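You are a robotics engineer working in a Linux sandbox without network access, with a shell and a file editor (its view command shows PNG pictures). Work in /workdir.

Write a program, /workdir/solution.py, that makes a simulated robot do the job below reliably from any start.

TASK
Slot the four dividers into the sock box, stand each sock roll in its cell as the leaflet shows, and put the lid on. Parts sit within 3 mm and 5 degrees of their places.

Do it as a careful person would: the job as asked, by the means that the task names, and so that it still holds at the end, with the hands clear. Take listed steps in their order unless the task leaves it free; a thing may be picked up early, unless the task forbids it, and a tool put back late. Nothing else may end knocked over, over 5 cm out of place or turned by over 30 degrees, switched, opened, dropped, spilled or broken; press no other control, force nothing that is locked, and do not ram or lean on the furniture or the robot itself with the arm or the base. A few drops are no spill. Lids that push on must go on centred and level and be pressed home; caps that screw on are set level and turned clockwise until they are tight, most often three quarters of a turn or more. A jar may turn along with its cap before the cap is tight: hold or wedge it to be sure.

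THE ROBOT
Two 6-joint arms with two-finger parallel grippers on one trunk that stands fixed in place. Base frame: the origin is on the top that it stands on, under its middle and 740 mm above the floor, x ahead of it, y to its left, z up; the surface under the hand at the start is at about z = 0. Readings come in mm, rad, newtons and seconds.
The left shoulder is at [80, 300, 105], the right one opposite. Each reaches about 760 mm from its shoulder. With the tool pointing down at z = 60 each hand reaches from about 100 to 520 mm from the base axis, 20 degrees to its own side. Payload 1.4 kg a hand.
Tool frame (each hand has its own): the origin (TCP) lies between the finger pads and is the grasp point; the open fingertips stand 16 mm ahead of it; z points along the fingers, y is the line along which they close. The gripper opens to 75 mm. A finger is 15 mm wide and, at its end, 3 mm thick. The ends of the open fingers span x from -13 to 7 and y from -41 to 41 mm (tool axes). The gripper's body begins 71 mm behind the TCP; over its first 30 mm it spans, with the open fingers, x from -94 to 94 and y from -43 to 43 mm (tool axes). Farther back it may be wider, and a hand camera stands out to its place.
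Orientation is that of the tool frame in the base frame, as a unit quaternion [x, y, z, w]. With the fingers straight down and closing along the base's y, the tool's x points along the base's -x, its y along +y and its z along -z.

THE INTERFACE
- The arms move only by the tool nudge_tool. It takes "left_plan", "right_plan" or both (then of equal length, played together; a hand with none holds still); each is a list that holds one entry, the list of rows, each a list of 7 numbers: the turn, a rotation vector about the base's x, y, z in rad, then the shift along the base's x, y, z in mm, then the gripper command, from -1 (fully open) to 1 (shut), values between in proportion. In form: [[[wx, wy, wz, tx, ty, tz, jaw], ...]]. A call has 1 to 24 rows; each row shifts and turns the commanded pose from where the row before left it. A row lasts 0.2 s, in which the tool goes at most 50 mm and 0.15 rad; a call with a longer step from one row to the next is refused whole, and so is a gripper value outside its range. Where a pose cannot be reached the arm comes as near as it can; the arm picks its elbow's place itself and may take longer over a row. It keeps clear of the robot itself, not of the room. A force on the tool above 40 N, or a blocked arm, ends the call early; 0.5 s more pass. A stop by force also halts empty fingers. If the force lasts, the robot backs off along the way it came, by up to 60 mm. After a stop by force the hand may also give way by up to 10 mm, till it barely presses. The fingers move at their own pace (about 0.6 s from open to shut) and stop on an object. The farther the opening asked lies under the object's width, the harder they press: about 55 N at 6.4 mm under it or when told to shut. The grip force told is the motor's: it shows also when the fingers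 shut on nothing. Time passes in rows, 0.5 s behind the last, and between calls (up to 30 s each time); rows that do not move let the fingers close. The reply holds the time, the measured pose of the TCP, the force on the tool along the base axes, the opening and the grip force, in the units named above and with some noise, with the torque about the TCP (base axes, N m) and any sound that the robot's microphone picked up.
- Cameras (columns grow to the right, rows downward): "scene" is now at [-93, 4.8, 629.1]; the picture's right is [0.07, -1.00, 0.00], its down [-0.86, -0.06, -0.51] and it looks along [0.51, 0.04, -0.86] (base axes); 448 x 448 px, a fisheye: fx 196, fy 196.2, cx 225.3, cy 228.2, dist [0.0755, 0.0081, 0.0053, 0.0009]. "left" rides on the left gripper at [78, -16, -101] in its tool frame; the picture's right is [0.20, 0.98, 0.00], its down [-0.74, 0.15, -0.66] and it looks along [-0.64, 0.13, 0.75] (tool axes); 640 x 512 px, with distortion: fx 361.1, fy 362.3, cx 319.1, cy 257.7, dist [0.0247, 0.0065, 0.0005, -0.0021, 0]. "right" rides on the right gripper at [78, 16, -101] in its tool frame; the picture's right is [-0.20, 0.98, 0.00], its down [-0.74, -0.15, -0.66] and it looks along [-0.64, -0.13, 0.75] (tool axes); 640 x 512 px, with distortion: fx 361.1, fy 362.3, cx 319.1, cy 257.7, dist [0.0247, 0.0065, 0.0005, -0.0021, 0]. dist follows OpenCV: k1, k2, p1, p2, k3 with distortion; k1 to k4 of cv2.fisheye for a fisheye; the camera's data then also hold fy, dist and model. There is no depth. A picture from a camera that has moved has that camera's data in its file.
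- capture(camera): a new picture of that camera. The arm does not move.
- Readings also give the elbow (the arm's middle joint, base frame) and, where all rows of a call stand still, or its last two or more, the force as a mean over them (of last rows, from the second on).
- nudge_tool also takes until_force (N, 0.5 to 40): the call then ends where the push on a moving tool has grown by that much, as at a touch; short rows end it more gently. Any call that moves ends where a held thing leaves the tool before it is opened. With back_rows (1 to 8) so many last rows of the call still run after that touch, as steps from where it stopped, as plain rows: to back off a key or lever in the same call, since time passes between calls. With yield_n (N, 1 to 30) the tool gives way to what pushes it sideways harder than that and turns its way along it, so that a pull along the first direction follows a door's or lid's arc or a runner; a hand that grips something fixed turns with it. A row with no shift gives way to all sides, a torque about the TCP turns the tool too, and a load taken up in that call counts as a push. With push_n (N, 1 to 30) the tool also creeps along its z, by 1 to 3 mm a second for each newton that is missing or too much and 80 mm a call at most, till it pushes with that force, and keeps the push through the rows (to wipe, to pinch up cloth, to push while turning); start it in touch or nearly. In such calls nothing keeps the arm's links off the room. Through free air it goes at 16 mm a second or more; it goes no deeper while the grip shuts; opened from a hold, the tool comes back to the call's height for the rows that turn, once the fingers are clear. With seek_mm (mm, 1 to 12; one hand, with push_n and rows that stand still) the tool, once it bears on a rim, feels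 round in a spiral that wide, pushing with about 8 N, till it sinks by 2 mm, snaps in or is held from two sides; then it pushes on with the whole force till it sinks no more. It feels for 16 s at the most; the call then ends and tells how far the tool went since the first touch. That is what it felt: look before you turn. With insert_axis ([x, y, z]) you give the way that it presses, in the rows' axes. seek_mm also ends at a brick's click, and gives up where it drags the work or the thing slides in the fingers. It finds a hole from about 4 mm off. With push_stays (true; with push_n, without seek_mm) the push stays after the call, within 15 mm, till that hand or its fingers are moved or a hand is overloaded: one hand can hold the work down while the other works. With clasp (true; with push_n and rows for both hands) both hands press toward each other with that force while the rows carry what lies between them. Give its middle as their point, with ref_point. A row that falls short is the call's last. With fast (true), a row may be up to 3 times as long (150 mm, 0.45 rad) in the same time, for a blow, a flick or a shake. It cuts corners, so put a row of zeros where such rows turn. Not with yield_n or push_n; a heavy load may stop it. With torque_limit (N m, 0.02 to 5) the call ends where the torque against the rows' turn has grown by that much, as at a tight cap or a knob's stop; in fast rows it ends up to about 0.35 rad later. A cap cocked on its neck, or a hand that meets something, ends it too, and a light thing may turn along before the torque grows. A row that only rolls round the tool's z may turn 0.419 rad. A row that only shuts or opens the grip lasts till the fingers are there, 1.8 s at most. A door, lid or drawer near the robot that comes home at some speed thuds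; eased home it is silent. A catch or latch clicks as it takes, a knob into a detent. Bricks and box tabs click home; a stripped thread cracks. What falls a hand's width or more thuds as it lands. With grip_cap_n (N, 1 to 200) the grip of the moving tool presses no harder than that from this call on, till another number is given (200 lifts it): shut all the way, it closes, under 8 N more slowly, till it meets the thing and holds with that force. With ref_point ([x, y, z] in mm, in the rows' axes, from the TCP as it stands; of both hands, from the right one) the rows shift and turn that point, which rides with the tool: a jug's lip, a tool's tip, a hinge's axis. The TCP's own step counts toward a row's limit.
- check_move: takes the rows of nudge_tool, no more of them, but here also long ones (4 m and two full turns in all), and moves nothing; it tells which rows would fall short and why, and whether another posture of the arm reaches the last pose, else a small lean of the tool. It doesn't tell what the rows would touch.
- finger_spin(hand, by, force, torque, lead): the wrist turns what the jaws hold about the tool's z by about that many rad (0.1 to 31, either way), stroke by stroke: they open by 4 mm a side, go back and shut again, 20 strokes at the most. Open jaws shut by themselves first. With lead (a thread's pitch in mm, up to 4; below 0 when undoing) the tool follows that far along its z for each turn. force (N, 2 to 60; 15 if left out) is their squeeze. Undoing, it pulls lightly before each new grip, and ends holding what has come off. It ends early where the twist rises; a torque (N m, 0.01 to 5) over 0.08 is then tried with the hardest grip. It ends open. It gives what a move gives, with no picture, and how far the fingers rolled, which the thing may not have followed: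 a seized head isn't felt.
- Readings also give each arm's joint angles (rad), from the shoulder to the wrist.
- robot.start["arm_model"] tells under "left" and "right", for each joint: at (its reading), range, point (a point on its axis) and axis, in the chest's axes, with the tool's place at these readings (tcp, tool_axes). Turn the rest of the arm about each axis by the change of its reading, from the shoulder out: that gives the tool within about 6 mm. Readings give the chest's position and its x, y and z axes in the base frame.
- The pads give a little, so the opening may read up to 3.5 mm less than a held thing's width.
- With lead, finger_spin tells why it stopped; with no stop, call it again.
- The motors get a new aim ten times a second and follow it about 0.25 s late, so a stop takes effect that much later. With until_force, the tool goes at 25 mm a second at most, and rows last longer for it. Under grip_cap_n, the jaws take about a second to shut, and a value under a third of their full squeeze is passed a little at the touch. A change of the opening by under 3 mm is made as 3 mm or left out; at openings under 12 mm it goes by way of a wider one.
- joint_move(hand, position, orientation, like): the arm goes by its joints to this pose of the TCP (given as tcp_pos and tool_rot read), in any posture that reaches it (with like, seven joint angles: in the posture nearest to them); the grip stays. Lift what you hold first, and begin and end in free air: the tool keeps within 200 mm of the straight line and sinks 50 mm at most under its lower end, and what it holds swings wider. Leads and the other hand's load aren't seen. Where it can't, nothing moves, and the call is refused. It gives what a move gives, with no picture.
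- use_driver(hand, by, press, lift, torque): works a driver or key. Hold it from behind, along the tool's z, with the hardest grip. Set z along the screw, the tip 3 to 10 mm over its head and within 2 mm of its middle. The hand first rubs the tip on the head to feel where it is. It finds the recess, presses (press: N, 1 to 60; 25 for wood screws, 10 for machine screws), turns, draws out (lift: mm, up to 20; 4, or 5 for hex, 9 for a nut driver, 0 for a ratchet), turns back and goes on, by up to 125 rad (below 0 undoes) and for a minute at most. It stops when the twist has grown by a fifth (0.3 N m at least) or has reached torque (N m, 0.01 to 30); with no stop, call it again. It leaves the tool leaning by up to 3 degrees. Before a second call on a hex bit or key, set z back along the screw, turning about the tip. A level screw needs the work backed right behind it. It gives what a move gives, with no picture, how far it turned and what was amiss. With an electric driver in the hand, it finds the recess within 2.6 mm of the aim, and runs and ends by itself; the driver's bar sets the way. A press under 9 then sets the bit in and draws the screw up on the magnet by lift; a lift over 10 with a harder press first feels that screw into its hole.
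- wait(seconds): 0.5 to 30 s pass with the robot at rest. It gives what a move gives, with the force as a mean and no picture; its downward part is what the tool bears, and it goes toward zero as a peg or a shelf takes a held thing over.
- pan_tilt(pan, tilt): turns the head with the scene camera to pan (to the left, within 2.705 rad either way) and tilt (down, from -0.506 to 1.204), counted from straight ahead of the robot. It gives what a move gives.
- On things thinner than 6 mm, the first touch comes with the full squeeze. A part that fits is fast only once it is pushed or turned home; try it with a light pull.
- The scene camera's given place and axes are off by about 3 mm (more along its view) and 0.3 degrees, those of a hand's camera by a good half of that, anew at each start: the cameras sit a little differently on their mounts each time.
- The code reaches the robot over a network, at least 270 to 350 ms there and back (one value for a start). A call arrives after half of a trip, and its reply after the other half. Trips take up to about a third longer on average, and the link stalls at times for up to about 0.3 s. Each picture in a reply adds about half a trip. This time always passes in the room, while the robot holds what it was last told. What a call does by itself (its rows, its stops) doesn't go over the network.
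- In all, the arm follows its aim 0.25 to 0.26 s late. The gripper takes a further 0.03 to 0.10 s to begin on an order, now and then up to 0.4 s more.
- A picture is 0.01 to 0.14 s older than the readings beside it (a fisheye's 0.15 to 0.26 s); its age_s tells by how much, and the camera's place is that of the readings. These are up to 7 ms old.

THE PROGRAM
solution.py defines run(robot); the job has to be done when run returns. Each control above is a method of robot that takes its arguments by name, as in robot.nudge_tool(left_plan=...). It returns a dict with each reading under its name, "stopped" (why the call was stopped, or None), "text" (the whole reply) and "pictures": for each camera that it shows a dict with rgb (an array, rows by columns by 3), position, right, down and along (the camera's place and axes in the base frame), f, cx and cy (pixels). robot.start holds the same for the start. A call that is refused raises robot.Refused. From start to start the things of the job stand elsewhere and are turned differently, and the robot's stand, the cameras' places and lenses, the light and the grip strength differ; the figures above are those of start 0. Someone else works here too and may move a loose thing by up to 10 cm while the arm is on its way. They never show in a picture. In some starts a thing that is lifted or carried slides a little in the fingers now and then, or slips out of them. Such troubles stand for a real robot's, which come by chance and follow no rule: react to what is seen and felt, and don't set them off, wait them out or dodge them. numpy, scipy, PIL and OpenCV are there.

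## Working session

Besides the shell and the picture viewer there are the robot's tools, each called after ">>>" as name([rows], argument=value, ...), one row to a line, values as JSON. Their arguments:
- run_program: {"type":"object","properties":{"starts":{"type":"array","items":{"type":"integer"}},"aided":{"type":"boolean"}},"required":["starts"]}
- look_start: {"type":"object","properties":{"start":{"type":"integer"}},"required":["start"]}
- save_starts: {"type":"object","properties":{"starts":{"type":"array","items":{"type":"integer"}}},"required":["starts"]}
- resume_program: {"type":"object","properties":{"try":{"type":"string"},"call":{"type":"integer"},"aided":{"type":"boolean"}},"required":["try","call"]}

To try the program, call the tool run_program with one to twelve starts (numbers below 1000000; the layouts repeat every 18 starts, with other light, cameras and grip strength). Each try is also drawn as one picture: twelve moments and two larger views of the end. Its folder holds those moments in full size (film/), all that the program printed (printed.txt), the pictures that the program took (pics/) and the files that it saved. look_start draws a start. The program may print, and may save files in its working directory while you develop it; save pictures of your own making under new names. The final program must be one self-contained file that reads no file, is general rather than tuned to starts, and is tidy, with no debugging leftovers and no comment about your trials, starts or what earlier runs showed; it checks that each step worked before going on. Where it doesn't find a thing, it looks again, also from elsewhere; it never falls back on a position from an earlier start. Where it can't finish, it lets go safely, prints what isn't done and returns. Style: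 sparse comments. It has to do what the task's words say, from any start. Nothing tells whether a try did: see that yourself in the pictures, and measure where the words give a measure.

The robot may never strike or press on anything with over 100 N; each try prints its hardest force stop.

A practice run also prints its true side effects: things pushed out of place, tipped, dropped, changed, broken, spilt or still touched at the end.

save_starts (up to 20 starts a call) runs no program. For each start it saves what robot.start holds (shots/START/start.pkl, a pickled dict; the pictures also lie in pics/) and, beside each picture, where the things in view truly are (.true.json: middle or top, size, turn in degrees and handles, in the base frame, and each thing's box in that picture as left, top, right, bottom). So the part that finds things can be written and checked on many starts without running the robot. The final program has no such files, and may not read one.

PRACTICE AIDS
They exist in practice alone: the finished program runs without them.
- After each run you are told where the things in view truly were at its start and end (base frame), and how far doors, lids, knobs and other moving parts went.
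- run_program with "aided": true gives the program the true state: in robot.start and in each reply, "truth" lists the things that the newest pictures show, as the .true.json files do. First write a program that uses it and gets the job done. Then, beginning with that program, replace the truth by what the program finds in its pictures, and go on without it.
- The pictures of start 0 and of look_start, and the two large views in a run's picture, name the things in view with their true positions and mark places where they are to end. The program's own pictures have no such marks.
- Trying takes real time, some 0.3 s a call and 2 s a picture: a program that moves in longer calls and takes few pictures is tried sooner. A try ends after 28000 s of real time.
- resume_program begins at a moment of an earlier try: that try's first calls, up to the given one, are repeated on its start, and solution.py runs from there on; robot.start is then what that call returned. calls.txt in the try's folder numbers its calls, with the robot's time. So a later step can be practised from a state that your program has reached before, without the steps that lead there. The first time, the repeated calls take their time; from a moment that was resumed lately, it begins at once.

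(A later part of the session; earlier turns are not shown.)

```bash
cd /workdir && cat src/c_view.py src/e_things.py src/z_run.py
```

```text
# ---------------------------------------------------------------- pictures

class View:
    """A picture with its lens; T is the camera's frame."""

    def __init__(self, picture, table=100.0):
        self.rgb = cv2.GaussianBlur(np.asarray(picture['rgb'], np.float32), (0, 0), 0.6) + 4
        self.size = np.array(self.rgb.shape[1::-1])
        self.f, self.c = np.array([picture['f'], picture.get('fy', picture['f'])]), np.array([picture['cx'], picture['cy']])
        self.k = np.r_[picture.get('dist', []), np.zeros(5)]
        self.fisheye = picture.get('model') == 'fisheye'
        self.T = frame(picture['position'], Rot.from_matrix(np.array([picture[a] for a in ('right', 'down', 'along')]).T).as_matrix())
        self.free = np.ones(self.rgb.shape[:2], np.uint8)
        self.balance(table)

    def balance(self, table):
        """Measures colours against the table's: tone holds the logs of brightness, red to green and blue to green."""
        r, g, b = np.moveaxis(self.rgb / np.float32(table), -1, 0)
        self.light = (r + g + 0.5 * b) / 2.5
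        self.channels = np.stack([r - b, self.light, 4 * r - 5.8 * g + 1.8 * b], -1)
        self.tone = np.log(np.stack([np.cbrt(r * g * b), r / g, b / g], -1))
        warm = self.tone[..., 1] - self.tone[..., 2]
        self.wood = np.clip((warm - 0.25) / 0.25, 0, 1) * (self.tone[..., 1] < 0.75 * warm) * (self.tone[..., 1] > 0.1)

    def pixels(self, P):
        """Pixels of points in the camera's frame."""
        x, y, z = np.moveaxis(P, -1, 0)
        k = self.k
        if self.fisheye:
            r = np.hypot(x, y) + 1e-9
            t = np.minimum(np.arctan2(r, z), 1.5)
            s = t * np.polyval([*k[3::-1], 1], t * t) / r
            return np.stack([x * s, y * s], -1) * self.f + self.c
        z = np.maximum(z, 0.3 * np.hypot(x, y) + 1e-6)
        x, y = x / z, y / z
        r2 = x * x + y * y
        s = np.polyval([k[4], k[1], k[0], 1], np.minimum(r2, 2))
        return np.stack([x * s + 2 * k[2] * x * y + k[3] * (r2 + 2 * x * x), y * s + 2 * k[3] * x * y + k[2] * (r2 + 2 * y * y)], -1) * self.f + self.c

    def project(self, P):
        return self.pixels(apply(inv(self.T), P))

    def at(self, image, uv):
        flat = uv.reshape(-1, uv.shape[-2], 2).astype(np.float32)
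        return cv2.remap(image, flat, None, cv2.INTER_LINEAR).reshape(uv.shape[:-1] + image.shape[2:])

    def sample(self, image, P):
        """An image's values at points of the room, and whether these are in sight."""
        uv = self.project(P)
        return self.at(image, uv), self.at(self.free, uv) > 0

    def hide(self, P, pad=3):
        """Marks the outline of points in the camera's frame as covered."""
        if not self.fisheye:
            a, b = P[P[:, 2] > 5, None], P[P[:, 2] <= 5]
            P = np.r_[a[:, 0], (a + (b - a) * (a[..., 2:] - 5) / (a[..., 2:] - b[:, 2:])).reshape(-1, 3)]
            if not len(P):
                return
            area, P = cv2.intersectConvexConvex(cv2.convexHull(np.float32(P[:, :2] / P[:, 2:])), np.float32([[-1, -1], [1, -1], [1, 1], [-1, 1]]))
            if area <= 0:
                return
            P = np.c_[P[:, 0], np.ones(len(P))]
        hull = cv2.convexHull(self.pixels(P).round().astype(np.int32))
        cv2.fillConvexPoly(self.free, hull, 0)
        cv2.polylines(self.free, [hull], True, 0, 2 * pad + 1)

    def cover(self, solids, pad=1):
        for solid in solids:
            self.hide(apply(inv(self.T), solid.hull()), pad)


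WARM, LIGHT, RED, ANY = range(4)  # oak is the warmest thing in sight, walnut the reddest


def edge(a, b, side, channel, step=5.0, weight=1.0):
    """Rows of point, tangent, the side on which the channel is higher, that channel and a weight."""
    a, b = np.asarray(a, float), np.asarray(b, float)
    n = max(1, round(np.linalg.norm(b - a) / step))
    return np.c_[a + np.outer((np.arange(n) + 0.5) / n, b - a), np.tile([*unit(b - a), *side, channel, weight], (n, 1))]


def sides(half):
    """Outward normal, tangent, distance and half length of a rectangle's sides."""
    return [(s * u, t, a, b) for u, t, (a, b) in ((X, Y, half), (Y, X, half[::-1])) for s in (1, -1)]


def profiles(view, E, T, reach):
    """Contrast across each edge point in sight, and how its pixel moves across the edge with a twist of T."""
    P = apply(T, E[:, :3])
    uv = view.pixels(P)
    keep = (P[:, 2] > 20) & (uv > 3).all(1) & (uv < view.size - 4).all(1)
    E, P, uv = E[keep], P[keep], uv[keep]
    if not len(E):
        return E, uv, np.zeros((0, 2 * reach + 1)), np.zeros(0, bool), np.zeros((0, 6))
    t = unit(view.pixels(P + E[:, 3:6] @ T[:3, :3].T) - uv)
    n = t @ [[0, 1], [-1, 0]]
    n *= np.where(((view.pixels(P + E[:, 6:9] @ T[:3, :3].T) - uv) * n).sum(1) < 0, -1, 1)[:, None]
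    across = uv[:, None] + np.arange(-reach - 1, reach + 2)[:, None] * n[:, None]
    value = sum(view.at(view.channels, across + s * t[:, None]) for s in (-2, 0, 2)) / 3
    g = (value[:, 2:] - value[:, :-2]) / (uniform_filter1d(value[..., 1], 9, axis=1)[:, 1:-1, None] + 0.1)
    g = np.choose(E[:, 9:10].astype(int), [*np.moveaxis(g, 2, 0), np.linalg.norm(g[..., :2], axis=2)])
    free = view.at(view.free, across[:, 1:-1]) > 0
    J = np.stack([((view.pixels(apply(T @ twist(d), E[:, :3])) - uv) * n).sum(1) / d.sum() for d in np.diag([1e-4] * 3 + [0.02] * 3)], 1)
    return E, uv, g * free, free.all(1), J


class Fit:
    """Fits a model's edges, from the frame T with the covariance C; model(eye) lists the edges seen from eye."""

    def __init__(self, view, model, T, C, search=50):
        self.T, self.C, self.hits, self.share, self.strain, self.good = T, C, 0, 0.0, 0.0, False
        start, prior, d = inv(view.T) @ T, np.linalg.inv(C), np.zeros(6)

        def look(reach):
            T = start @ twist(d)
            return profiles(view, model(inv(T)[:3, 3]), T, reach)

        if search:
            E, _, g, _, J = look(search)
            if len(E) < 8:
                return
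            rng, S, strength = np.random.default_rng(0), 1.5 * C, np.tanh(np.maximum(g, 0) / 0.1).astype(np.float32)
            for blur in np.geomspace(max(search / 8, 1.5), 1, 8):
                soft = cv2.GaussianBlur(strength, (0, 1), blur) * np.sqrt(blur) * E[:, 10:11]
                D = rng.multivariate_normal(d, S, 1200, method='cholesky')
                k = np.clip((D @ J.T).round().astype(int) + search, 0, 2 * search)
                best = D[np.argsort(0.5 * ((D @ prior) * D).sum(1) - soft[np.arange(len(E)), k].sum(1))[:60]]
                d, S = best[:20].mean(0), 1.3 * np.cov(best.T) + 1e-4 * C
        for reach in (2, 2, 2) if view.fisheye else (6, 4, 3, 3, 2):
            E, uv, g, free, J = look(reach + 1)
            if free.sum() < 8:
                return
            k = 1 + np.argmax(g[:, 1:-1] * np.exp(-0.25 * np.linspace(-1, 1, 2 * reach + 1) ** 2), 1)
            a, b, c = (g[np.arange(len(g)), k + i] for i in (-1, 0, 1))
            good = free & (b > 0.025) & (b >= np.maximum(a, c))
            off = k - reach - 1 + np.clip(0.5 * (a - c) / np.minimum(a - 2 * b + c, -1e-6), -0.5, 0.5)
            step = np.zeros(6)
            for _ in range(6):
                w = good * E[:, 10] * np.minimum(b / 0.1, 1) ** 2 / (1 + ((off - J @ step) / (0.3 * reach)) ** 2) ** 2 / 0.8 ** 2
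                H = J.T @ (J * w[:, None])
                step = np.linalg.solve(H + prior, J.T @ (w * off) - prior @ d)
            d = untwist(twist(d) @ twist(step))
        self.edges, self.uv, self.free, self.hit = E, uv, free, good & (np.abs(off - J @ step) < 1)
        self.T, self.C, self.d, self.H = T @ twist(d), np.linalg.inv(H + prior), d, H
        self.pull = (H + prior) @ d
        self.hits, self.share, self.strain = self.hit.sum(), self.hit.sum() / free.sum(), d @ prior @ d


# ---------------------------------------------------------------- the parts

PAD = frame([2, 0, -5])  # the tool's frame from the middle of its pads


def border(T, bar, height):
    """The four sides of a frame as big as the box."""
    return [block(T @ frame(u * (a - bar / 2)), np.abs(u * bar / 2 + t * b)[:2], height) for u, t, a, b in sides(BOX)]


class Part:
    """A part at the frame T. Once it is in the box, seat is the frame in the box's at which it belongs."""
    lift, symmetry = 90, 2

    def __init__(self, name, T):
        self.name, self.T, self.seat, self.checked = name, T, None, False

    def __str__(self):
        return f'{self.name} {type(self).__name__.lower()}'

    def turned(self, T):
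        return [T @ upright([0, 0, 0], 2 * np.pi * k / self.symmetry) for k in range(self.symmetry)]


class Divider(Part):
    width, opening, leans = 4.0, 15.0, range(0, 31, 5)

    def __init__(self, kind, T):
        super().__init__(kind, T)
        self.half, self.edges = LENGTH[kind] / 2, divider_edges(kind)
        self.balls = np.c_[grid(np.linspace(3 - self.half, self.half - 3, 15), [0], [3, TALL - 3]), np.full(30, 3)]

    def solids(self):
        return [block(self.T, [self.half, self.width / 2], TALL)]

    def grasps(self, lean):
        """Costs and frames of the tool. The camera has to see the end behind the fingers."""
        return [((60 - end) / 5, upright([0, 0, 0], yaw) @ tool_at([end - self.half, 0, TALL - 14], 0, lean) @ PAD)
                for yaw in (0, np.pi) for end in (60, 48, 42, 36)]


class Roll(Part):
    width, opening, leans, symmetry = 2 * ROLL_R, 62.0, range(0, 41, 5), 24
    balls = np.r_[np.c_[ring(ROLL_R - 4, 4, 8), np.full(8, 4)], [[0, 0, ROLL_H / 2, ROLL_R]]]
    tones, score = (), 0.0

    def solids(self):
        return [block(self.T, [0, 0], ROLL_H, ROLL_R)]

    def grasps(self, lean):
        return [(cost, tool_at([0, 0, ROLL_H - depth], yaw, lean) @ PAD) for cost, depth in ((0, 15), (20, 6)) for yaw in np.arange(0, 360, 15) * DEG]


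class Lid(Part):
    width, opening, leans, lift = 2 * KNOB_R, 54.0, range(0, 46, 5), 30
    balls = np.c_[outline(BOX - 5, 5, 25), np.full(len(outline(BOX - 5, 5, 25)), 6)]
    edges = staticmethod(lid_edges)

    def solids(self):
        return [block(self.T, BOX, LID_TOP), block(self.T, [0, 0], KNOB_TOP, KNOB_R)]

    def grasps(self, lean):
        return [(0, tool_at([0, 0, KNOB_TOP - 6], yaw, lean) @ PAD) for yaw in np.arange(0, 360, 10) * DEG]


def run(robot):
    job = Job(robot)
    if job.attempt(job.read_leaflet):
        rolls = [(Roll, name, cell) for name, cell in zip(job.plan, CELLS)]
        for step in SLOTS + rolls + rolls + [COVER]:
            if not job.attempt(job.assemble, *step) and not job.seated(step[2]):
                break
    for arm in job.arms:
        job.withdraw(arm)
    undone = [str(kind(name, place)) for kind, name, place in SLOTS + [(Roll, *r) for r in zip(job.plan or SOCKS, CELLS)] + [COVER]
              if not (job.seated(place) and job.seated(place).checked)]
    print('Not done: ' + ', '.join(undone) if undone else 'The box is filled and shut.')
```

```bash
cd /workdir && cat src/d_find.py
```

```text
# ---------------------------------------------------------------- finding things

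# Tones of the socks, as View.tone measures them.
SOCKS = {'black': (-0.8, 0.02, 0.02), 'grey': (-0.02, 0.01, 0.0), 'white': (0.45, 0.03, -0.04),
         'blue': (-0.31, -0.28, 0.43), 'green': (-0.41, -0.4, -0.34), 'teal': (-0.27, -0.62, 0.01),
         'red': (-0.41, 0.79, -0.04), 'yellow': (0.0, 0.17, -0.87), 'pink': (0.22, 0.38, 0.11)}
MAP_X, MAP_Y = np.arange(-240, 960, 4.0), np.arange(-640, 1000, 4.0)
MAP = grid(MAP_X, MAP_Y).reshape(len(MAP_X), len(MAP_Y), 2)


def level(P, z):
    return np.concatenate([P[..., :2], np.full(P.shape[:-1] + (1,), z)], -1)


def outline(half, z, step=12.0):
    return np.concatenate([edge(u * a - t * b + z * Z, u * a + t * b + z * Z, u, 0, step)[:, :3] for u, t, a, b in sides(half)])


def match(view, image, inside, outside, yaws=(0.0,), hidden=0.5):
    """For each yaw, a map of the table: the image's mean at a shape's inside points less that at its outside points."""
    points = np.r_[inside, outside]
    weights = np.r_[np.full(len(inside), 1 / len(inside)), np.full(len(outside), -1 / len(outside))]
    half = int(np.linalg.norm(points[:, :2], axis=1).max() / 4) + 1
    score = np.zeros((len(yaws), *MAP.shape[:2]), np.float32)
    for z in np.unique(points[:, 2]):
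        value, free = view.sample(image, level(MAP, z))
        plane, on = np.float32((value - hidden) * free), points[:, 2] == z
        for k, yaw in enumerate(yaws):
            kernel = np.zeros((2 * half + 1,) * 2, np.float32)
            np.add.at(kernel, tuple(((points[on] @ rot(Z * yaw).T)[:, :2] / 4).round().astype(int).T + half), weights[on])
            score[k] += cv2.filter2D(plane, -1, kernel, borderType=cv2.BORDER_CONSTANT)
    return score


def best_match(score, yaws):
    k, i, j = np.unravel_index(score.argmax(), score.shape)
    return upright([*MAP[i, j], 0], yaws[k]), score.max()


def flat(turn, shift, rise=0.5):
    """Covariance for a thing that stands on the table."""
    return np.diag(np.array([0.1 * DEG, 0.1 * DEG, turn * DEG, shift, shift, rise]) ** 2)


def levelled(T, z=0.0):
    return upright([T[0, 3], T[1, 3], z], yaw_of(T))


def box_outline(eye):
    return np.concatenate([edge(u * a - t * (b - 5) + Z * z, u * a + t * (b - 5) + Z * z, -u, WARM, 8)
                           for u, t, a, b in sides(BOX) for z in [RIM if eye @ u < a else 0]])


def find_box(view):
    yaws = np.arange(-90, 90, 4) * DEG
    T, score = best_match(match(view, view.wood, np.r_[outline(BOX - 7, 0), outline(BOX - 7, RIM), outline(BOX / 2, RIM)],
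                                np.r_[outline(BOX + 45, 0), outline(BOX + 25, RIM)], yaws), yaws)
    fit = Fit(view, box_outline, T, flat(3, 8), 8)
    if score > 0.4 and fit.share > 0.5:
        T = levelled(fit.T)
        return T if T[:3, 0] @ T[:3, 3] > 0 else T @ upright([0, 0, 0], np.pi)


def frame_edges(half, bar, z):
    """Both borders of a wooden frame's lit top."""
    return np.concatenate([edge(u * (a - d) - t * (b - d - 3) + Z * z, u * (a - d) + t * (b - d - 3) + Z * z, u * s, LIGHT)
                           for u, t, a, b in sides(half) for d, s in ((0, -1), (bar, 1))])


def lid_edges(eye):
    """The lid's frame has its origin under the plug."""
    return frame_edges(BOX, LID_BAR, LID_TOP)


def find_lid(view):
    yaws = np.arange(-90, 90, 3) * DEG
    T, score = best_match(match(view, view.wood, outline(BOX - LID_BAR / 2, LID_TOP),
                                np.r_[outline(BOX - 35, LID_TOP), outline(BOX + 14, LID_TOP)], yaws), yaws)
    fit = Fit(view, lid_edges, T, flat(2, 5), 4)
    if score > 0.35 and fit.share > 0.4:
        return levelled(fit.T)


def sheet_edges(eye):
    """The leaflet's frame has its origin at the middle of its lower edge, z up the sheet and y to its left."""
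    w, h = SHEET[0] / 2, SHEET[1]
    return np.r_[edge(-Y * w, Y * w, Z, LIGHT), edge(Z * h - Y * w, Z * h + Y * w, -Z, LIGHT),
                 edge(Y * w, Y * w + Z * h, -Y, LIGHT), edge(-Y * w, Z * h - Y * w, Y, LIGHT)]


def find_sheet(view, box):
    lean = frame(R=rot(Y * SHEET_LEAN))
    inside = apply(lean, np.r_[grid([0], np.arange(-200, 201, 20), [9]), grid([0], [-203, 203], [40, 80, 120])])
    outside = np.r_[grid([-12], np.arange(-200, 201, 20), [0]), apply(lean, grid([0], [-222, 222], [9, 40, 80, 120]))]
    yaws = yaw_of(box) + np.arange(-40, 41, 2) * DEG
    score = match(view, np.clip((view.light - 1.1) / 0.4, 0, 1) * (view.wood < 0.5), inside, outside, yaws)
    T, score = best_match(score * (apply(inv(box), level(MAP, 0))[..., 0] > BOX[0]), yaws)
    C = adjoint(inv(lean)) @ flat(1.5, 5) @ adjoint(inv(lean)).T + np.diag([0, 2 * DEG, 0, 0, 0, 0]) ** 2
    fit = Fit(view, sheet_edges, T @ lean, C, 6)
    if score > 0.4:
        return fit.T


def box_edges(eye):
    E = []
    for u, t, a, b in sides(BOX):
        E.append(edge(u * a - t * (b - 3) + Z * RIM, u * a + t * (b - 3) + Z * RIM, -u, WARM if eye @ u < a else LIGHT))
        E.append(edge(u * (a - WALL) - t * (b - 10) + Z * RIM, u * (a - WALL) + t * (b - 10) + Z * RIM, u, LIGHT))
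    return np.concatenate(E)


def spirals(view, T, reach):
    """Centres, scores and tones of the socks' spirals in the plane of T, the best first."""
    x, y = np.mgrid[-19:20, -19:20]
    r, angle = np.hypot(x, y), np.arctan2(y, x)
    window = np.clip((18 - r) / 3, 0, 1) * np.clip(r / 3, 0, 1)
    window /= window.sum()
    wave = np.exp(1j * (r * 2 * np.pi / SPIRAL - angle))
    sectors = window * np.maximum(np.cos(angle - np.arange(8)[:, None, None] * np.pi / 4), 0) ** 2 * 4
    axis = np.arange(-reach - 19, reach + 20)
    tone, free = view.sample(view.tone, apply(T, grid(axis, axis, [0])).reshape(len(axis), len(axis), 3))
    detail = np.clip(tone[..., 0] - cv2.GaussianBlur(tone[..., 0], (0, 0), 2.5), -0.15, 0.15) * free
    power, seen = (fftconvolve(a, window, 'valid') for a in (detail ** 2, free * 1.0))
    answer = fftconvolve(detail, (window * wave)[::-1, ::-1], 'valid')
    score = np.abs(answer) / np.sqrt(power + 0.015 ** 2) * (seen > 0.8)
    found = []
    for i, j in np.argwhere((score == maximum_filter(score, 35)) & (score > 0.3)):
        if min(i, j) > 0 and max(i, j) < 2 * reach:
            patch = np.s_[i:i + 39, j:j + 39]
            fine = [0.5 * (a - c) / (a - 2 * b + c) for a, b, c in (score[i - 1:i + 2, j], score[i, j - 1:j + 2])]
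            match = (sectors * detail[patch] * (wave * np.conj(answer[i, j])).real).sum((1, 2)) / abs(answer[i, j])
            even = np.sort(match / np.sqrt((sectors * detail[patch] ** 2).sum((1, 2)) + 0.015 ** 2))[:4].mean()
            if even > 0.2:
                found.append((apply(T, np.r_[np.array([i, j]) - reach + fine, 0]), even, np.median(tone[patch][(r < 17) & free[patch]], 0)))
    return sorted(found, key=lambda f: -f[1])


def tone_gap(tone, name):
    """How far a tone lies from a sock's, in standard deviations."""
    want = np.array(SOCKS[name])
    return np.linalg.norm((tone - want) / np.r_[0.2, np.full(2, 0.04 + 0.1 * np.linalg.norm(want[1:]))], axis=-1)


def table_top(view, limit, known):
    """A map of the table: the hull of its grey within a limiting map, and of what is known to stand on it."""
    tone, free = view.sample(view.tone, level(MAP, 0))
    grey = np.uint8((np.abs(tone) < [0.3, 0.05, 0.05]).all(-1) & free & limit)
    _, label, stats, _ = cv2.connectedComponentsWithStats(cv2.erode(grey, np.ones((7, 7))))
    hull = cv2.convexHull(cv2.findNonZero(np.uint8((label == 1 + stats[1:, 4].argmax()) | known)))
    return cv2.erode(cv2.fillConvexPoly(np.zeros_like(grey), hull, 1), np.ones((5, 5))) > 0


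def roll_hints(view):
    """A map of how likely the scene picture makes a roll. Grey shows by its shaded foot, white by its top."""
    shade, maps = view.tone[..., 0], []
    plain = (np.abs(view.tone[..., 1:]) < 0.09).all(-1)
    bare = plain & (np.abs(shade + 0.12) < 0.33)
    for name, tone in SOCKS.items():
        if name == 'grey':
            around = cv2.medianBlur(np.uint8(np.clip(128 + 100 * shade, 0, 255)), 31) / 100 - 1.28
            like = np.clip(cv2.GaussianBlur(np.abs(shade - around), (0, 0), 1.5) / 0.15, 0, 1) * plain * (np.abs(shade + 0.2) < 0.45)
        else:
            lit = view.tone + np.clip(tone[0] - shade, 0, 0.1 if name == 'white' else 0.7)[..., None] * X
            like = np.clip(3.5 - tone_gap(lit, name), 0, 1) * ~bare
        heights = {'grey': (-8, 12), 'white': (52, 64)}.get(name, (4, 32, 60))
        inside, outside = np.concatenate([ring(r, z, 8) for r in (8, 17) for z in heights]), np.r_[ring(42, heights[0]), ring(42, heights[-1])]
        maps.append(match(view, np.float32(np.maximum(like, 0.15 * ~bare)), inside, outside, hidden=0.2)[0])
    return np.max(maps, 0)


def rack_hints(view):
    """A map of how much wood stands about each place."""
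    return match(view, view.wood, np.concatenate([ring(r, TALL / 2, r // 3) for r in (30, 60, 90, 120)]), ring(220, 0, 40), hidden=0)[0]


def divider_edges(kind, held=False):
    """The divider's frame has its origin at the middle of its lower edge."""
    x, y, c, channel = LENGTH[kind] / 2, THICK[kind] / 2, CHAMFER, ANY if held else WARM if kind == 'long' else RED
    corners = np.array([[x - c, 0, TALL], [c - x, 0, TALL], [-x, 0, TALL - c], [-x, 0, c], [c - x, 0, 0], [x - c, 0, 0], [x, 0, c], [x, 0, TALL - c]])
    ahead = np.roll(corners, -1, 0)
    normals = unit(np.cross(Y, ahead - corners))

    def model(eye):
        E, seen = [], ((eye - corners) * normals).sum(1) > 0
        for k, (a, b, n) in enumerate(zip(corners, ahead, normals)):
            if held or n[2] > -0.5:
                for t in (Y, -Y):
                    if seen[k] != (eye @ t > y):
                        E.append(edge(a + t * y, b + t * y, -n - t, channel, 3))
                    elif seen[k] and n[2] > 0.9:
                        E.append(edge(a + t * y, b + t * y, -t, LIGHT, 3))
            if seen[k] != seen[k - 1]:
                E.append(edge(a - Y / 2, a + Y / 2, -n - normals[k - 1], channel, weight=4))
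            elif seen[k] and abs(a[0]) == x:
                E.append(edge(a - Y / 2, a + Y / 2, Z, LIGHT, weight=3))
        return np.concatenate(E)
    return model


def find_dividers(views, T, clear):
    """Kinds and frames of the dividers that stand about the frame T, roughly along its x, where clear(points) holds."""
    along, across, slopes = np.arange(-260, 261, 2.0), np.arange(-220, 221.0), np.arange(-0.5, 0.5, 0.008)
    ridges, tones = [], []
    for z in TALL + np.array([0, 4, 8]):
        P = apply(T, grid(along, across, [z])).reshape(len(along), len(across), 3)
        total = count = tone = 0
        for view in views:
            value, free = view.sample(view.channels, P)
            value = cv2.GaussianBlur(value, (0, 0), 0.7, sigmaY=1.5)
            beside = np.maximum(np.roll(value, 4, 1), np.roll(value, -4, 1))
            ridge = (value - beside)[..., [WARM, RED]].max(-1) / (value[..., LIGHT] + 0.2)
            free = cv2.erode(np.uint8(free), np.ones((3, 9)))
            total += free * (np.clip(ridge / 0.12, 0, 1) * (value[..., WARM] > 0.2 * value[..., LIGHT]) * clear(P) - 0.35)
            count, tone = count + free, tone + value * free[..., None]
        ridges.append(np.float32(total / np.maximum(count, 1)))
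        tones.append(tone)
    found = []
    while len(found) < 6:
        best = (0,)
        for k, ridge in enumerate(ridges):
            for slope in slopes:
                straight = cv2.warpAffine(ridge, np.array([[1, 2 * slope, along[0] * slope], [0, 1, 0]]), ridge.shape[::-1], flags=17)
                sums = np.cumsum(straight, 0)
                sums = sums[110:] - sums[:-110]
                i, j = np.unravel_index(sums.argmax(), sums.shape)
                best = max(best, (sums[i, j], k, slope, i, j))
        if best[0] < 20:
            break
        _, k, slope, i, j = best
        line = np.arange(len(along)), np.clip(j + along * slope, 0, len(across) - 1).round().astype(int)
        tone = (tones[k][line] * np.maximum(ridges[k][line], 0)[:, None])[i:i + 110].sum(0)
        kind = 'short' if tone[RED] > tone[WARM] else 'long'
        n = round(LENGTH[kind] / 2 / np.hypot(1, slope))
        sums = np.convolve(ridges[k][line], np.ones(n), 'same')
        x = np.average(along, weights=np.exp(sums - sums.max()))
        found.append((kind, T @ upright([x, across[j] + x * slope, 4 * k], np.arctan(slope))))
        for ridge in ridges:
            ridge[(np.abs(across - across[j] - along[:, None] * slope) < 16) & (np.abs(along - x) < n + 30)[:, None]] = -0.35
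    return found


def read_panel(view, sheet):
    """The leaflet's view from above: names of the rolls by cell, back row first and from the left."""
    fit = Fit(view, sheet_edges, sheet, spread(2, 8), 40)
    discs = PANEL + grid([0], [0], [24.5, 0, -24.5])[:, None] + grid([0], [29.3, 0, -29.3], [0])
    tone, free = view.sample(view.tone, apply(fit.T, discs.reshape(9, 1, 3) + ring(5.5, 0)[:, ::-1]))
    tone = np.median(tone, 1) - [np.median(tone[..., 0]) + 0.15, 0.05, -0.08]
    cost = np.array([tone_gap(tone / 0.65, name) for name in SOCKS]).T
    cells, names = linear_sum_assignment(cost ** 2)
    if fit.share > 0.5 and free.all() and cost[cells, names].max() < 5:
        return [list(SOCKS)[k] for k in names]
```

```bash
cd /workdir && sed -n 1,280p src/f_job.py
```

```text
# ---------------------------------------------------------------- the job

SLOTS = [(Divider, 'long', upright([s * PITCH[0] / 2, 0, FLOOR], np.pi / 2)) for s in (1, -1)]
SLOTS += [(Divider, 'short', upright([0, s * PITCH[1] / 2, FLOOR])) for s in (-1, 1)]
CELLS = [frame(p) for p in level(grid([1, 0, -1], [1, 0, -1]) * PITCH, FLOOR)]
COVER = (Lid, 'box', frame(Z * (RIM - LID_PLUG)))
GROUND = level(MAP, 0)


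class NoView(Trouble):
    """The arm cannot get its camera there."""


class Job:
    def __init__(self, robot):
        self.robot, self.rng, self.setbacks = robot, np.random.default_rng(0), 0
        self.left, self.right = self.arms = [Arm(robot, name, np.array([0, 0, 105.0])) for name in ('left', 'right')]
        self.box = self.sheet = self.plan = None
        self.parts, self.fixtures, self.samples, self.box_lost = [], [], {}, True

    # ---- the room

    def loose(self, kind):
        return [part for part in self.parts if isinstance(part, kind) and part.seat is None]

    def seated(self, place):
        return next((part for part in self.parts if part.seat is not None and np.allclose(part.seat[:3, 3], place[:3, 3])), None)

    def replace(self, old, new=()):
        self.parts = [part for part in self.parts if part not in old] + list(new)

    def other(self, arm):
        return self.right if arm is self.left else self.left

    def solids(self, arm, but=None):
        solids = MAST + self.other(arm).body()[:4] + self.fixtures + ([] if self.box is None else border(self.box, WALL, RIM))
        return solids + [solid for part in self.parts if part not in (but, arm.held) for solid in part.solids()]

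    def vary(self, n):
        """Costs that lead to other choices after a setback."""
        return self.rng.random(n) * 8 * self.setbacks

    def park(self, arm):
        if np.abs(arm.q[0] + 125 * DEG) > 0.1:
            for raised in arm.raised[[2, 4]] if self.sheet is None else arm.raised[[4]]:
                arm.travel(np.r_[-125 * DEG, raised[1:]], self.solids(arm))

    def travel(self, arm, q):
        self.park(self.other(arm))
        arm.travel(q, self.solids(arm))

    def survey(self):
        """Looks over the table with the arms out of the way."""
        for pan, tilt in np.roll([(0.3, 1.0), (0.6, 0.9), (0.0, 1.1)], -(self.setbacks // 2), 0).tolist():
            for arm in self.arms:
                self.park(arm)
            self.robot.pan_tilt(pan=pan, tilt=tilt)
            view = View(self.robot.capture(camera='scene')['pictures']['scene'])
            colour = np.median(view.sample(view.rgb, grid(np.arange(60, 260, 8), np.arange(-200, 150, 8), [0]))[0], 0)
            view.balance(colour)
            view.cover(MAST + self.left.body() + self.right.body())
            if self.box_lost and (T := find_box(view)) is not None:
                self.set_box(T)
            if self.box is None:
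                continue
            view.cover([block(self.box, BOX, RIM)])
            if self.sheet is None and (T := find_sheet(view, self.box)) is not None:
                wall = self.box @ frame(X * (apply(inv(self.box) @ T, Z * SHEET[1])[0] + 545))
                self.sheet, self.fixtures = T, [Solid(T @ frame([20, 0, SHEET[1] / 2]), [20, *SHEET / 2]), Solid(wall, [500, 3000, 3000])]
            if not self.seated(COVER[2]) and (T := find_lid(view)) is not None:
                self.replace(self.loose(Lid), [Lid('box', T)])
            lids = [part.solids()[0] for part in self.parts if isinstance(part, Lid)]
            if self.sheet is not None and lids:
                break
        else:
            raise Trouble('box, lid or leaflet not found')
        wood = [block(self.box, BOX, RIM), *lids]
        limit = apply(inv(self.box), GROUND)[..., 0] < (inv(self.box) @ self.sheet)[0, 3] + 100
        self.top = table_top(view, limit, np.min([solid.gap(GROUND) for solid in wood], 0) < 40)
        view.cover(lids + [Solid(self.sheet @ frame(Z * SHEET[1] / 2), [0, *SHEET / 2])])
        far = np.linalg.norm(MAP - self.box[:2, 3], axis=2) / 2000
        self.rack = GROUND[self.top][(rack_hints(view) - far)[self.top].argmax()]
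        self.hints = roll_hints(view) - far
        self.unseen = self.top & (apply(inv(self.sheet), GROUND)[..., 0] < -20) & (wood[0].gap(GROUND + Z * 5) > 20)
        for roll in self.loose(Roll):
            self.unseen &= np.linalg.norm(GROUND - roll.T[:3, 3], axis=2) > 45
        for arm in self.arms:
            self.samples.setdefault(arm.name, [colour])

    def set_box(self, T):
        if self.box is not None:
            T = T @ upright([0, 0, 0], np.pi * (T[:3, 0] @ self.box[:3, 0] < 0))
            for arm in self.arms:
                arm.forget(T, flat(1.5, 7))
            for part in self.parts:
                if part.seat is not None:
                    part.T = T @ inv(self.box) @ part.T
        self.box, self.box_lost = T, False

    # ---- the hands' cameras

    def look(self, arm, need_box=False):
        """Takes a picture, and from it what it shows of the box and the rolls."""
        samples, held = self.samples[arm.name], arm.held
        view = arm.look(self.robot.capture(camera=arm.name)['pictures'][arm.name], np.median(samples, 0))
        view.bare = view.free.copy()
        view.cover(MAST + self.other(arm).body() + arm.body()[-2:])
        if held:
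            held.T = arm.pose() @ arm.hold
            view.cover(border(held.T, LID_BAR, LID_TOP) + held.solids()[1:] if isinstance(held, Lid) else held.solids(), 10)
        P = GROUND[::3, ::3][self.top[::3, ::3]]
        P = P[(block(self.box, BOX, RIM).gap(P + Z) > 60) & (np.linalg.norm(P - view.T[:3, 3], axis=1) < 450)]
        colour, free = view.sample(view.rgb, P)
        grey = free & (np.abs(view.sample(view.tone, P)[0]) < [0.8, 0.2, 0.2]).all(1)
        if grey.sum() > 20 and not isinstance(held, Lid):
            samples += list(colour[grey][::8])
            view.balance(np.median(samples, 0))
        if held or not self.seated(COVER[2]):
            if not arm.fix(view, box_edges, self.box).good and need_box:
                self.box_lost = True
                raise Trouble('the box is not where it was')
        if not held:
            self.note_rolls(view)
        return view

    def note_rolls(self, view):
        free, view.free = view.free, view.bare.copy()
        view.cover([block(self.box @ frame(Z * ROLL_H), BOX, RIM - ROLL_H), Solid(self.sheet @ frame(Z * 185), [0, SHEET[0] / 2, 115]), MAST[0]])
        others = [block(self.box, BOX, RIM), block(self.sheet @ frame(R=rot(-Y * SHEET_LEAN)) @ frame(X * 200), [200, SHEET[0] / 2], 10)]
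        eye, seen = view.T[:3, 3], []
        for p, score, tone in spirals(view, frame(level(eye + unit(view.T[:3, 2] * [1, 1, 0]) * 120, ROLL_H)), 280):
            if min(tone_gap(tone, name) for name in SOCKS) < 4 and min(solid.gap(level(p, 5)) for solid in others) > ROLL_R / 2:
                near = [roll for roll in self.loose(Roll) if np.linalg.norm((roll.T[:3, 3] - p)[:2]) < 40]
                roll = near[0] if near else Roll(None, None)
                roll.T, roll.tones, roll.score = frame(level(p, 0)), (*roll.tones, tone), max(score, roll.score)
                self.replace(near, [roll])
                seen.append(roll)
        sight = cv2.erode(view.free & free, np.ones((75, 75)), borderValue=0)

        def plain(P, reach):
            return view.sample(sight, level(P, ROLL_H))[0] * (np.linalg.norm(level(P, ROLL_H) - eye, axis=-1) < reach) > 0

        self.replace([roll for roll in self.loose(Roll) if roll not in seen and plain(roll.T[None, :3, 3], 260)[0]])
        self.unseen &= ~plain(GROUND, 330)
        view.free, view.rolls = free, seen

    def view(self, arm, P, yaw=None, dist=280, angle=26, need_box=False):
        """Looks at a point from about that far, along about that yaw."""
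        if yaw is None:
            yaw = np.arctan2(*(P - arm.kin.base)[1::-1])
        options = grid(np.arange(-180, 180, 12), np.arange(0, 46, 5), [0.8, 0.9, 1, 1.12, 1.25])
        options = options[np.argsort(np.abs(options - [0, 10, 1]) @ [1, 0.5, 100] + 10 * self.vary(len(options)))]
        sight = dist * np.array([-np.sin(angle * DEG), 0.1 * arm.side, np.cos(angle * DEG)])
        self.park(self.other(arm))
        arm.opening = 75.0
        for batch in np.array_split(options, 15):
            poses = [tool_at([0, 0, 0], yaw + turn * DEG, lean * DEG) for turn, lean, _ in batch]
            q = arm.solve([shifted(T, P - apply(T, arm.mount[:3, 3] + k * sight)) for T, k in zip(poses, batch[:, 2])])
            good = (arm.kin.margin(q) > 0.06) & (arm.gaps(q, self.solids(arm)) > [18, ROLL_H + 18]).all(1)
            if good.any():
                self.travel(arm, q[good.argmax()])
                return self.look(arm, need_box)
        raise NoView(f'no view for the {arm.name} arm')

    def calibrate(self, arm):
        """Learns where the arm truly is, from several views of the box."""
        if not arm.calibrated:
            P = apply(self.box, [0, 0, RIM])
            P -= unit((P - arm.kin.base) * [1, 1, 0]) * np.clip(np.linalg.norm(P - arm.kin.base) - 480, 0, 100)
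            for turn in (-5, 50, -60):
                self.view(arm, P, np.arctan2(*(P - arm.kin.base)[1::-1]) + turn * DEG, need_box=True)
            arm.calibrated = True

    def read_leaflet(self):
        if not self.setbacks:
            self.survey()
        self.calibrate(self.left)
        for turn, dist in ((0, 300), (15, 340), (-15, 270)):
            self.plan = read_panel(self.view(self.left, apply(self.sheet, PANEL), yaw_of(self.sheet) + turn * DEG, dist, 20), self.sheet)
            if self.plan:
                return
        self.sheet = None
        raise Trouble('cannot read the leaflet')

    # ---- taking and setting down

    def rate(self, arm, poses, lift, solids, width):
        """What each pose of the tool costs, if it is also to rise straight from there."""
        q = arm.solve(poses)
        margin = np.minimum(arm.kin.margin(q), arm.kin.margin(arm.solve([shifted(T, Z * lift) for T in poses])))
        cost, good = np.full(len(q), np.inf), margin > 0.04
        if good.any():
            gap = (arm.gaps(q[good], solids, width) - [0, 5]).min(1)
            cost[good] = np.where(gap > 0.5, 60 * np.exp(-gap / 4) + 40 * np.exp(-margin[good] / 0.12) + 3 * np.abs(q[good, 4:]).sum(1), np.inf)
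        return cost

    def choose(self, arm, part, T, lift):
        """To set a part down at T: the cost, the tool's frame in the part's and the turn of T that suit the arm best."""
        self.park(self.other(arm))
        best, solids, ends = (np.inf, None, None), self.solids(arm, part), part.turned(T)
        for lean in part.leans:
            if lean / 2 < best[0]:
                costs, grasps = zip(*part.grasps(lean * DEG))
                costs = lean / 2 + self.vary(len(costs)) + costs + self.rate(arm, [part.T @ G for G in grasps], 15, solids, part.opening)
                pairs = [(k, E) for k in np.argsort(costs)[:max(3, 40 // len(ends))] if costs[k] < best[0] for E in ends]
                if pairs:
                    total = costs[[k for k, _ in pairs]] + self.rate(arm, [E @ grasps[k] for k, E in pairs], lift, solids, part.width + 9)
                    k, E = pairs[total.argmin()]
                    best = min(best, (total.min(), grasps[k], E), key=lambda b: b[0])
        return best

    def locate(self, part, view):
        if isinstance(part, Roll):
            found = part in view.rolls
        else:
            fit = Fit(view, part.edges, part.T, spread([0.4, 0.4, 2], [8, 8 if isinstance(part, Lid) else 4, 3]), 40)
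            if found := fit.hits > 40 and fit.share > 0.65:
                part.T = levelled(fit.T, fit.T[2, 3])
        if not found:
            self.replace([part])
            raise Trouble(f'the {part} is not where it was')

    def hover(self, arm, T):
        """Goes to where the camera sees what the tool would grasp at T."""
        arm.opening = 75.0
        options = [arm.way_up(T, 60, back)[-1] for back in (25, 12, 0)]
        self.travel(arm, options[np.minimum(arm.gaps(options, self.solids(arm))[:, 0], 8).argmax()])

    def take(self, arm, part, T, lift):
        """Grasps a part so that it can be set down at T, and returns T as it has to be turned for that."""
        for _ in range(4):
            _, G, end = self.choose(arm, part, T, lift)
            if G is None:
                break
            before = part.T
            self.hover(arm, before @ G)
            self.locate(part, self.look(arm))
            if np.linalg.norm((part.T - before)[:3, 3]) < 12 and self.rate(arm, [part.T @ G], 15, self.solids(arm, part), part.opening)[0] < np.inf:
                self.grasp(arm, part, G, part.opening)
                return end
        raise Trouble(f'no grasp on the {part}')

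    def grasp(self, arm, part, G, opening):
        way = arm.way_up(part.T @ G, 30)
        arm.grip(opening)
        arm.glide(arm.pose(way[-1]))
        arm.settle(arm.pose(way[-1]), near=1.5, turn=0.012)
        arm.follow(way[-3::-2], 12)
        arm.settle(part.T @ G, near=0.8, turn=0.008)
        arm.grip(0.0)
        if abs(arm.width + 1 - part.width) > 1.5 + part.width / 12:
            arm.grip(opening)
            raise Trouble(f'the {part} is not in the fingers')
        part.origin, part.taken = part.T, G
        arm.held, arm.hold = part, inv(arm.pose()) @ part.T
        if isinstance(part, Divider):
            arm.hold = twist(untwist(arm.hold @ G) * [0, 1, 0, 1, 0, 1]) @ inv(G)
        else:
            arm.hold[1, 3] -= apply(arm.hold, G[2, 3] * Z)[1]

    def release(self, arm):
        part = arm.held
        part.T = arm.pose() @ arm.hold
        arm.grip(part.width + 9)
        arm.held = None
        arm.rise()

    def in_hand(self, arm, model, C):
        """Measures how the held part sits in the fingers; C tells how it may have slid about them."""
        view, A = self.look(arm), adjoint(frame(inv(arm.hold)[:3, 3]))
        view.free = view.bare
        fit = Fit(view, model, arm.pose() @ arm.hold, A @ C @ A.T, 30)
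        if fit.share > 0.5:
            arm.hold = inv(arm.pose()) @ fit.T

    def carry(self, arm, end):
        """Sets the held part down, by feel for the height."""
        T = end @ inv(arm.hold)
```

```bash
cd /workdir && sed -n 280,540p src/f_job.py
```

```text
        T = end @ inv(arm.hold)
        if np.linalg.norm((arm.pose() - T)[:2, 3]) > 15:
            arm.rise(92)
            self.travel(arm, arm.way_up(T, 96 - end[2, 3])[-1])
            self.look(arm, arm.held.seat is not None)
        way = arm.way_up(shifted(T, Z * 5), max((arm.pose() - T)[2, 3] - 5, 0))
        arm.follow(way[-2::-1], 15)
        left = arm.sink(T, [2.5, 0, -2.5, -5, -7.5], 1.5)
        arm.settle(shifted(T, Z * (left + 1.5)), arm.hold[:3, 3], 0.6, 0.008, 8)
        self.release(arm)

    # ---- dividers

    def find_dividers(self):
        T = upright(self.rack, yaw_of(self.box) + np.pi / 2)
        T = T @ upright([0, 0, 0], np.pi * (T[:3, 0] @ (self.rack - self.left.kin.base) < 0))
        views = [self.view(self.left, apply(T, [x, y, TALL]), yaw_of(T), 280, 25) for x, y in ((-80, 70), (-30, 0), (-50, -60))]
        found = find_dividers(views, T, lambda P: block(self.box, BOX, RIM).gap(P) > 8)
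        self.replace(self.loose(Divider))
        for kind, T in found:
            if sum(part.name == kind for part in self.parts) < 2:
                self.parts.append(Divider(kind, T))

    def pick_divider(self, name, T):
        if self.setbacks or not any(part.name == name for part in self.loose(Divider)):
            self.find_dividers()
        options = [part for part in self.loose(Divider) if part.name == name]
        return min(options, key=lambda part: self.choose(self.left, part, T, part.lift)[0], default=None)

    def show_end(self, arm, q):
        """Swings the held divider from these joint angles till the camera sees its end against the bare table."""
        options = q + np.outer(sorted(np.arange(-90, 91, 5) * DEG, key=abs), np.eye(6)[0])
        T, end = arm.chain(options)[0], X * np.sign(arm.hold[0, 0]) * (arm.held.half - 10)
        eye, ends = (T @ arm.mount)[:, :3, 3], [(T @ arm.hold @ frame(end + Z * z))[:, :3, 3] for z in (0, TALL)]
        behind = np.array([eye + (P - eye) * (eye[:, 2:] - z) / (eye - P)[:, 2:] for P in ends for z in (5, 40, 75)])
        clear = np.min([solid.gap(behind).min(0) for solid in self.solids(arm) + [block(self.box, BOX, RIM), post(self.rack, 110, 20)]], 0)
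        good = (arm.kin.margin(options) > 0.02) & (arm.gaps(options, self.solids(arm))[:, 0] > 12)
        self.travel(arm, options[np.where(good, np.minimum(clear, 12) + self.vary(len(good)), -99).argmax()])

    def slot(self, arm, end):
        """Brings the held divider in askew, turns it into line and lowers it; it is kept in hand if it sticks."""
        def tool(height, yaw=0.0):
            return end @ upright(Z * (height - FLOOR), yaw) @ inv(arm.hold)

        kind = arm.held.name
        mouth = 55 if kind == 'long' else 31
        arm.glide(shifted(arm.pose(), Z * 15), 10, 0)
        arm.rise(86)
        yaw = max((-15 * DEG, 15 * DEG), key=lambda yaw: arm.kin.margin(arm.solve([tool(92, yaw)]))[0])
        self.show_end(arm, arm.solve([tool(96, yaw)])[0])
        self.in_hand(arm, divider_edges(kind, True), spread([0.3, 2, 0.25], [3, 1.5, 2.5]))
        arm.centre(apply(arm.hold, inv(arm.hold)[:3, 3] * [1, 0, 1])[1])
        self.travel(arm, arm.solve([tool(96, yaw)])[0])
        self.look(arm, need_box=True)
        if arm.sink(tool(0, yaw), [90, 85, 80, 75], 4, 0.4) > 79:
            return
        arm.glide(tool(70, yaw), 10, 0)
        arm.glide(tool(70), 10, 0)
        arm.glide(tool(mouth + 12), 8, 0)
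        self.look(arm, need_box=True)
        arm.sink(tool(mouth), [9, 6.5, 4, 2], 4, 0.4)
        if arm.sink(tool(mouth), [0, -2, -4, -7, -11, -16], 4) < -12 and arm.sink(tool(FLOOR), np.arange(mouth - 27, -16, -5), 6) < 6:
            self.release(arm)

    def slotted(self, arm, part):
        T = self.box @ part.seat
        across = T[:3, 1] * np.sign(T[:3, 1] @ (T[:3, 3] - arm.kin.base))
        view = self.view(arm, apply(T, Z * TALL), np.arctan2(*across[1::-1]), 250, 22, need_box=True)
        fit = Fit(view, part.edges, T, spread([0.1, 2, 0.1], [0.3, 0.3, 5]), 25)
        ends = np.outer([-1, 1], X * part.half)
        part.T = fit.T if fit.share > 0.6 else T
        return fit.share > 0.6 and np.abs(apply(fit.T, ends) - apply(T, ends)).max() < 2.8

    # ---- rolls

    def name_rolls(self):
        """Names the loose rolls by their tones, and returns the names that are left over."""
        rolls, names = self.loose(Roll), [name for name in SOCKS if not any(part.seat is not None and part.name == name for part in self.parts)]
        cost = np.array([tone_gap(np.median(roll.tones, 0) + 0.1 * X, name) for roll in rolls for name in names]).reshape(len(rolls), len(names))
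        for roll in rolls:
            roll.name = None
        for i, j in zip(*linear_sum_assignment(np.minimum(cost, 5) ** 2)):
            rolls[i].name = names[j] if cost[i, j] < 4 and cost[i, j] < cost[i].min() + 1.2 else None
        return set(names) - {roll.name for roll in rolls}

    def find_rolls(self):
        """Looks at the likeliest places till every roll has been seen clearly."""
        far, arm = np.linalg.norm(GROUND - self.left.kin.base, axis=2) > 620, self.left
        while True:
            missing, unsure = self.name_rolls(), [roll for roll in self.loose(Roll) if roll.score < 0.33]
            if missing and self.unseen.any():
                k, unsure = np.where(self.unseen, self.hints + 0.2 * (far == (arm is self.right)), -9).argmax(), []
            elif unsure:
                k = np.linalg.norm(GROUND - unsure[0].T[:3, 3], axis=2).argmin()
            else:
                return
            P, arm = GROUND.reshape(-1, 3)[k], self.arms[int(far.flat[k])]
            self.unseen &= np.linalg.norm(GROUND - P, axis=2) > 40
            self.calibrate(arm)
            with suppress(NoView):
                self.view(arm, P + Z * ROLL_H, dist=240, angle=27)
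            self.replace([roll for roll in unsure[:1] if roll.score < 0.33])

    def pick_roll(self, name, T):
        self.find_rolls()
        roll = next((roll for roll in self.loose(Roll) if roll.name == name), None)
        if roll and (cost := self.choose(self.left, roll, T, roll.lift)[0]) > 75:
            self.relay(roll, cost - 20)
        return roll

    def relay(self, roll, limit):
        """Moves a roll to a free spot that the left arm reaches well, if that costs less than the limit."""
        P = GROUND[::6, ::6][(self.top & ~self.unseen)[::6, ::6]]
        reach = np.linalg.norm(P - self.left.kin.base, axis=1)
        room = np.min([solid.gap(P + Z * 5) for solid in self.solids(self.left, roll) + [block(self.box, BOX, RIM), post(self.rack, 130, 20)]], 0)
        P = P[(reach > 250) & (reach < 440) & (room > ROLL_R + 45)]
        options = [(self.choose(arm, roll, frame(p), 15)[0], arm, frame(p)) for arm in self.arms
                   for p in P[np.argsort(np.linalg.norm(P - (arm.kin.base + roll.T[:3, 3]) / 2, axis=1))[:12:4]]]
        cost, arm, T = min(options, key=lambda option: option[0], default=(np.inf, None, None))
        if cost < limit:
            self.calibrate(arm)
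            self.carry(arm, self.take(arm, roll, T, 15))
            roll.T = T

    def stands(self, arm, roll):
        T = self.box @ roll.seat
        view = self.view(arm, apply(self.box, roll.seat[:3, 3] * [0.7, 0.7, 0] + Z * (FLOOR + ROLL_H)), dist=230, need_box=True)
        found = spirals(view, shifted(T, Z * ROLL_H), 25)
        if not found:
            raise Trouble(f'the {roll} is not seen in its cell')
        roll.T = frame(found[0][0] - Z * ROLL_H, T[:3, :3])
        return np.linalg.norm((roll.T - T)[:3, 3]) < (2.0 if roll.checked else 1.4)

    # ---- lid

    def pick_lid(self, name, T):
        for lid in self.loose(Lid):
            for _ in range(3):
                self.locate(lid, self.view(self.left, apply(lid.T, Z * LID_TOP), dist=330, angle=25))
                if self.choose(self.left, lid, T, lid.lift)[1] is not None:
                    break
                self.drag(self.left, lid)
            return lid

    def drag(self, arm, lid):
        """Pulls the lid nearer, with the shut fingers hooked behind a corner of its frame."""
        def tool(p, twirl):
            out = (p - arm.kin.base) * [1, 1, 0]
            lean = np.clip(np.linalg.norm(out) - 430, 0, 225) / 4.5 * DEG
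            return tool_at(p, np.arctan2(out[1], out[0]), lean) @ upright(-Z * (16 + 4 * lean), twirl)

        pulls, solids = [], self.solids(arm, lid)
        for a in apply(lid.T, level(grid([1, -1], [1, -1]) * (BOX - LID_BAR - 12), LID_TOP)):
            for heading, length in grid(np.arange(-60, 61, 15) * DEG, [70, 100, 130, 160]):
                b = a + length * rot(Z * heading) @ unit((a - lid.T[:3, 3]) * [1, 1, 0])
                T = upright(b, heading - 2 * np.arctan(np.tan(heading / 2) * np.exp(-length / 290))) @ frame(-a) @ lid.T
                if min(solid.gap(apply(T, lid.balls[:, :3])).min() for solid in solids + [post(self.rack, 80, 20)]) > 25:
                    pulls.append((max(np.linalg.norm(T[:3, 3] - arm.kin.base), 560) + length / 10, a, b, T))
        for _, a, b, T in sorted(pulls, key=lambda pull: pull[0]):
            for twirl in np.array([0, 45, -45, 90, -90]) * DEG:
                q = arm.solve([tool(p, twirl) for p in np.linspace(a, b, 9)])
                if arm.kin.margin(q).min() > 0.06 and arm.gaps(q, solids + lid.solids()[1:], 0.0)[:, 0].min() > 10:
                    way = arm.way_up(tool(a, twirl), 80)
                    self.travel(arm, way[-1])
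                    arm.grip(0.0)
                    arm.follow(way[-2:0:-1], 15)
                    depth = arm.sink(tool(a, twirl), np.arange(8, -16, -2), 2) - 2
                    for p in np.linspace(a, b, 17)[1:]:
                        arm.glide(tool(p + Z * depth, twirl), 4, 0)
                    lid.T = T
                    return arm.rise()
        raise Trouble('the lid is out of reach')

    def cover(self, arm, end):
        """Lowers the held lid centred and level and presses it home; it is kept in hand if it stays on the rim."""
        def tool(height):
            return shifted(end, Z * height) @ inv(arm.hold)

        arm.rise(100)
        self.travel(arm, arm.solve([tool(35)])[0])
        self.in_hand(arm, lid_edges, spread(2, 4))
        arm.glide(tool(30), 10)
        self.look(arm, need_box=True)
        arm.glide(tool(14), 8)
        self.in_hand(arm, lid_edges, spread(1.5, 2))
        arm.settle(tool(9), arm.hold[:3, 3], 0.5, 0.004, 8)
        if arm.sink(tool(0), [7, 5.5, 4, 2.5, 1, -1, -3, -5, -7, -9, -11, -13], 7) < 3.5:
            self.release(arm)

    def covers(self, arm, lid):
        T = self.box @ lid.seat
        fit = Fit(self.view(arm, apply(T, Z * LID_TOP)), lid_edges, T, spread(1.5, 4), 30)
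        if fit.share < 0.65:
            raise Trouble('the lid is not seen on the box')
        lid.T = fit.T
        return np.linalg.norm((fit.T - T)[:3, 3]) < 2.2 and np.linalg.norm(rotvec((inv(T) @ fit.T)[:3, :3])) < 0.8 * DEG

    # ---- steps and setbacks

    def assemble(self, kind, name, place):
        """Brings a part to its place in the box, and sets it anew till it is seen to sit there."""
        pick, put, sits = {Divider: (self.pick_divider, self.slot, self.slotted), Roll: (self.pick_roll, self.carry, self.stands),
                           Lid: (self.pick_lid, self.cover, self.covers)}[kind]
        arm, part = self.left, self.seated(place)
        self.calibrate(arm)
        if not part:
            if not (part := pick(name, self.box @ place)):
                raise Trouble(f'the {kind(name, place)} was not found')
            part.seat = inv(self.box) @ self.take(arm, part, self.box @ place, part.lift)
        for _ in range(7):
            if arm.held:
                put(arm, self.box @ part.seat)
            if not arm.held:
                if sits(arm, part):
                    part.checked = True
                    return
                self.hover(arm, part.T @ part.taken)
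                self.grasp(arm, part, part.taken, min(part.opening, 58.0))
        raise Trouble(f'the {part} does not go into its place')

    def empty(self, arm):
        """Puts back what the hand still holds, and lifts it."""
        arm.read(self.robot.wait(seconds=1))
        part = arm.held
        if arm.dropped():
            self.replace([part])
            arm.held = None
        elif part:
            if block(self.box, BOX, RIM).gap(part.origin[:3, 3] + Z) > 0:
                part.seat = None
            self.carry(arm, part.origin)
        arm.rise()

    def attempt(self, step, *args):
        """Tries a step, after each setback with empty hands and a new look over the table; tells whether it worked."""
        for setbacks in range(6):
            self.setbacks = setbacks
            try:
                if setbacks:
                    for arm in self.arms:
                        self.empty(arm)
                    self.survey()
                step(*args)
                return True
            except Exception as trouble:
                self.complain(trouble)
        return False

    def complain(self, trouble):
        print(f'Setback: {trouble}')

    def withdraw(self, arm):
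        with suppress(Exception):
            self.empty(arm)
        with suppress(Exception):
            if arm.held:
                arm.sink(arm.pose(), np.arange(-4, -240, -4), 3)
                self.release(arm)
            self.park(arm)
```

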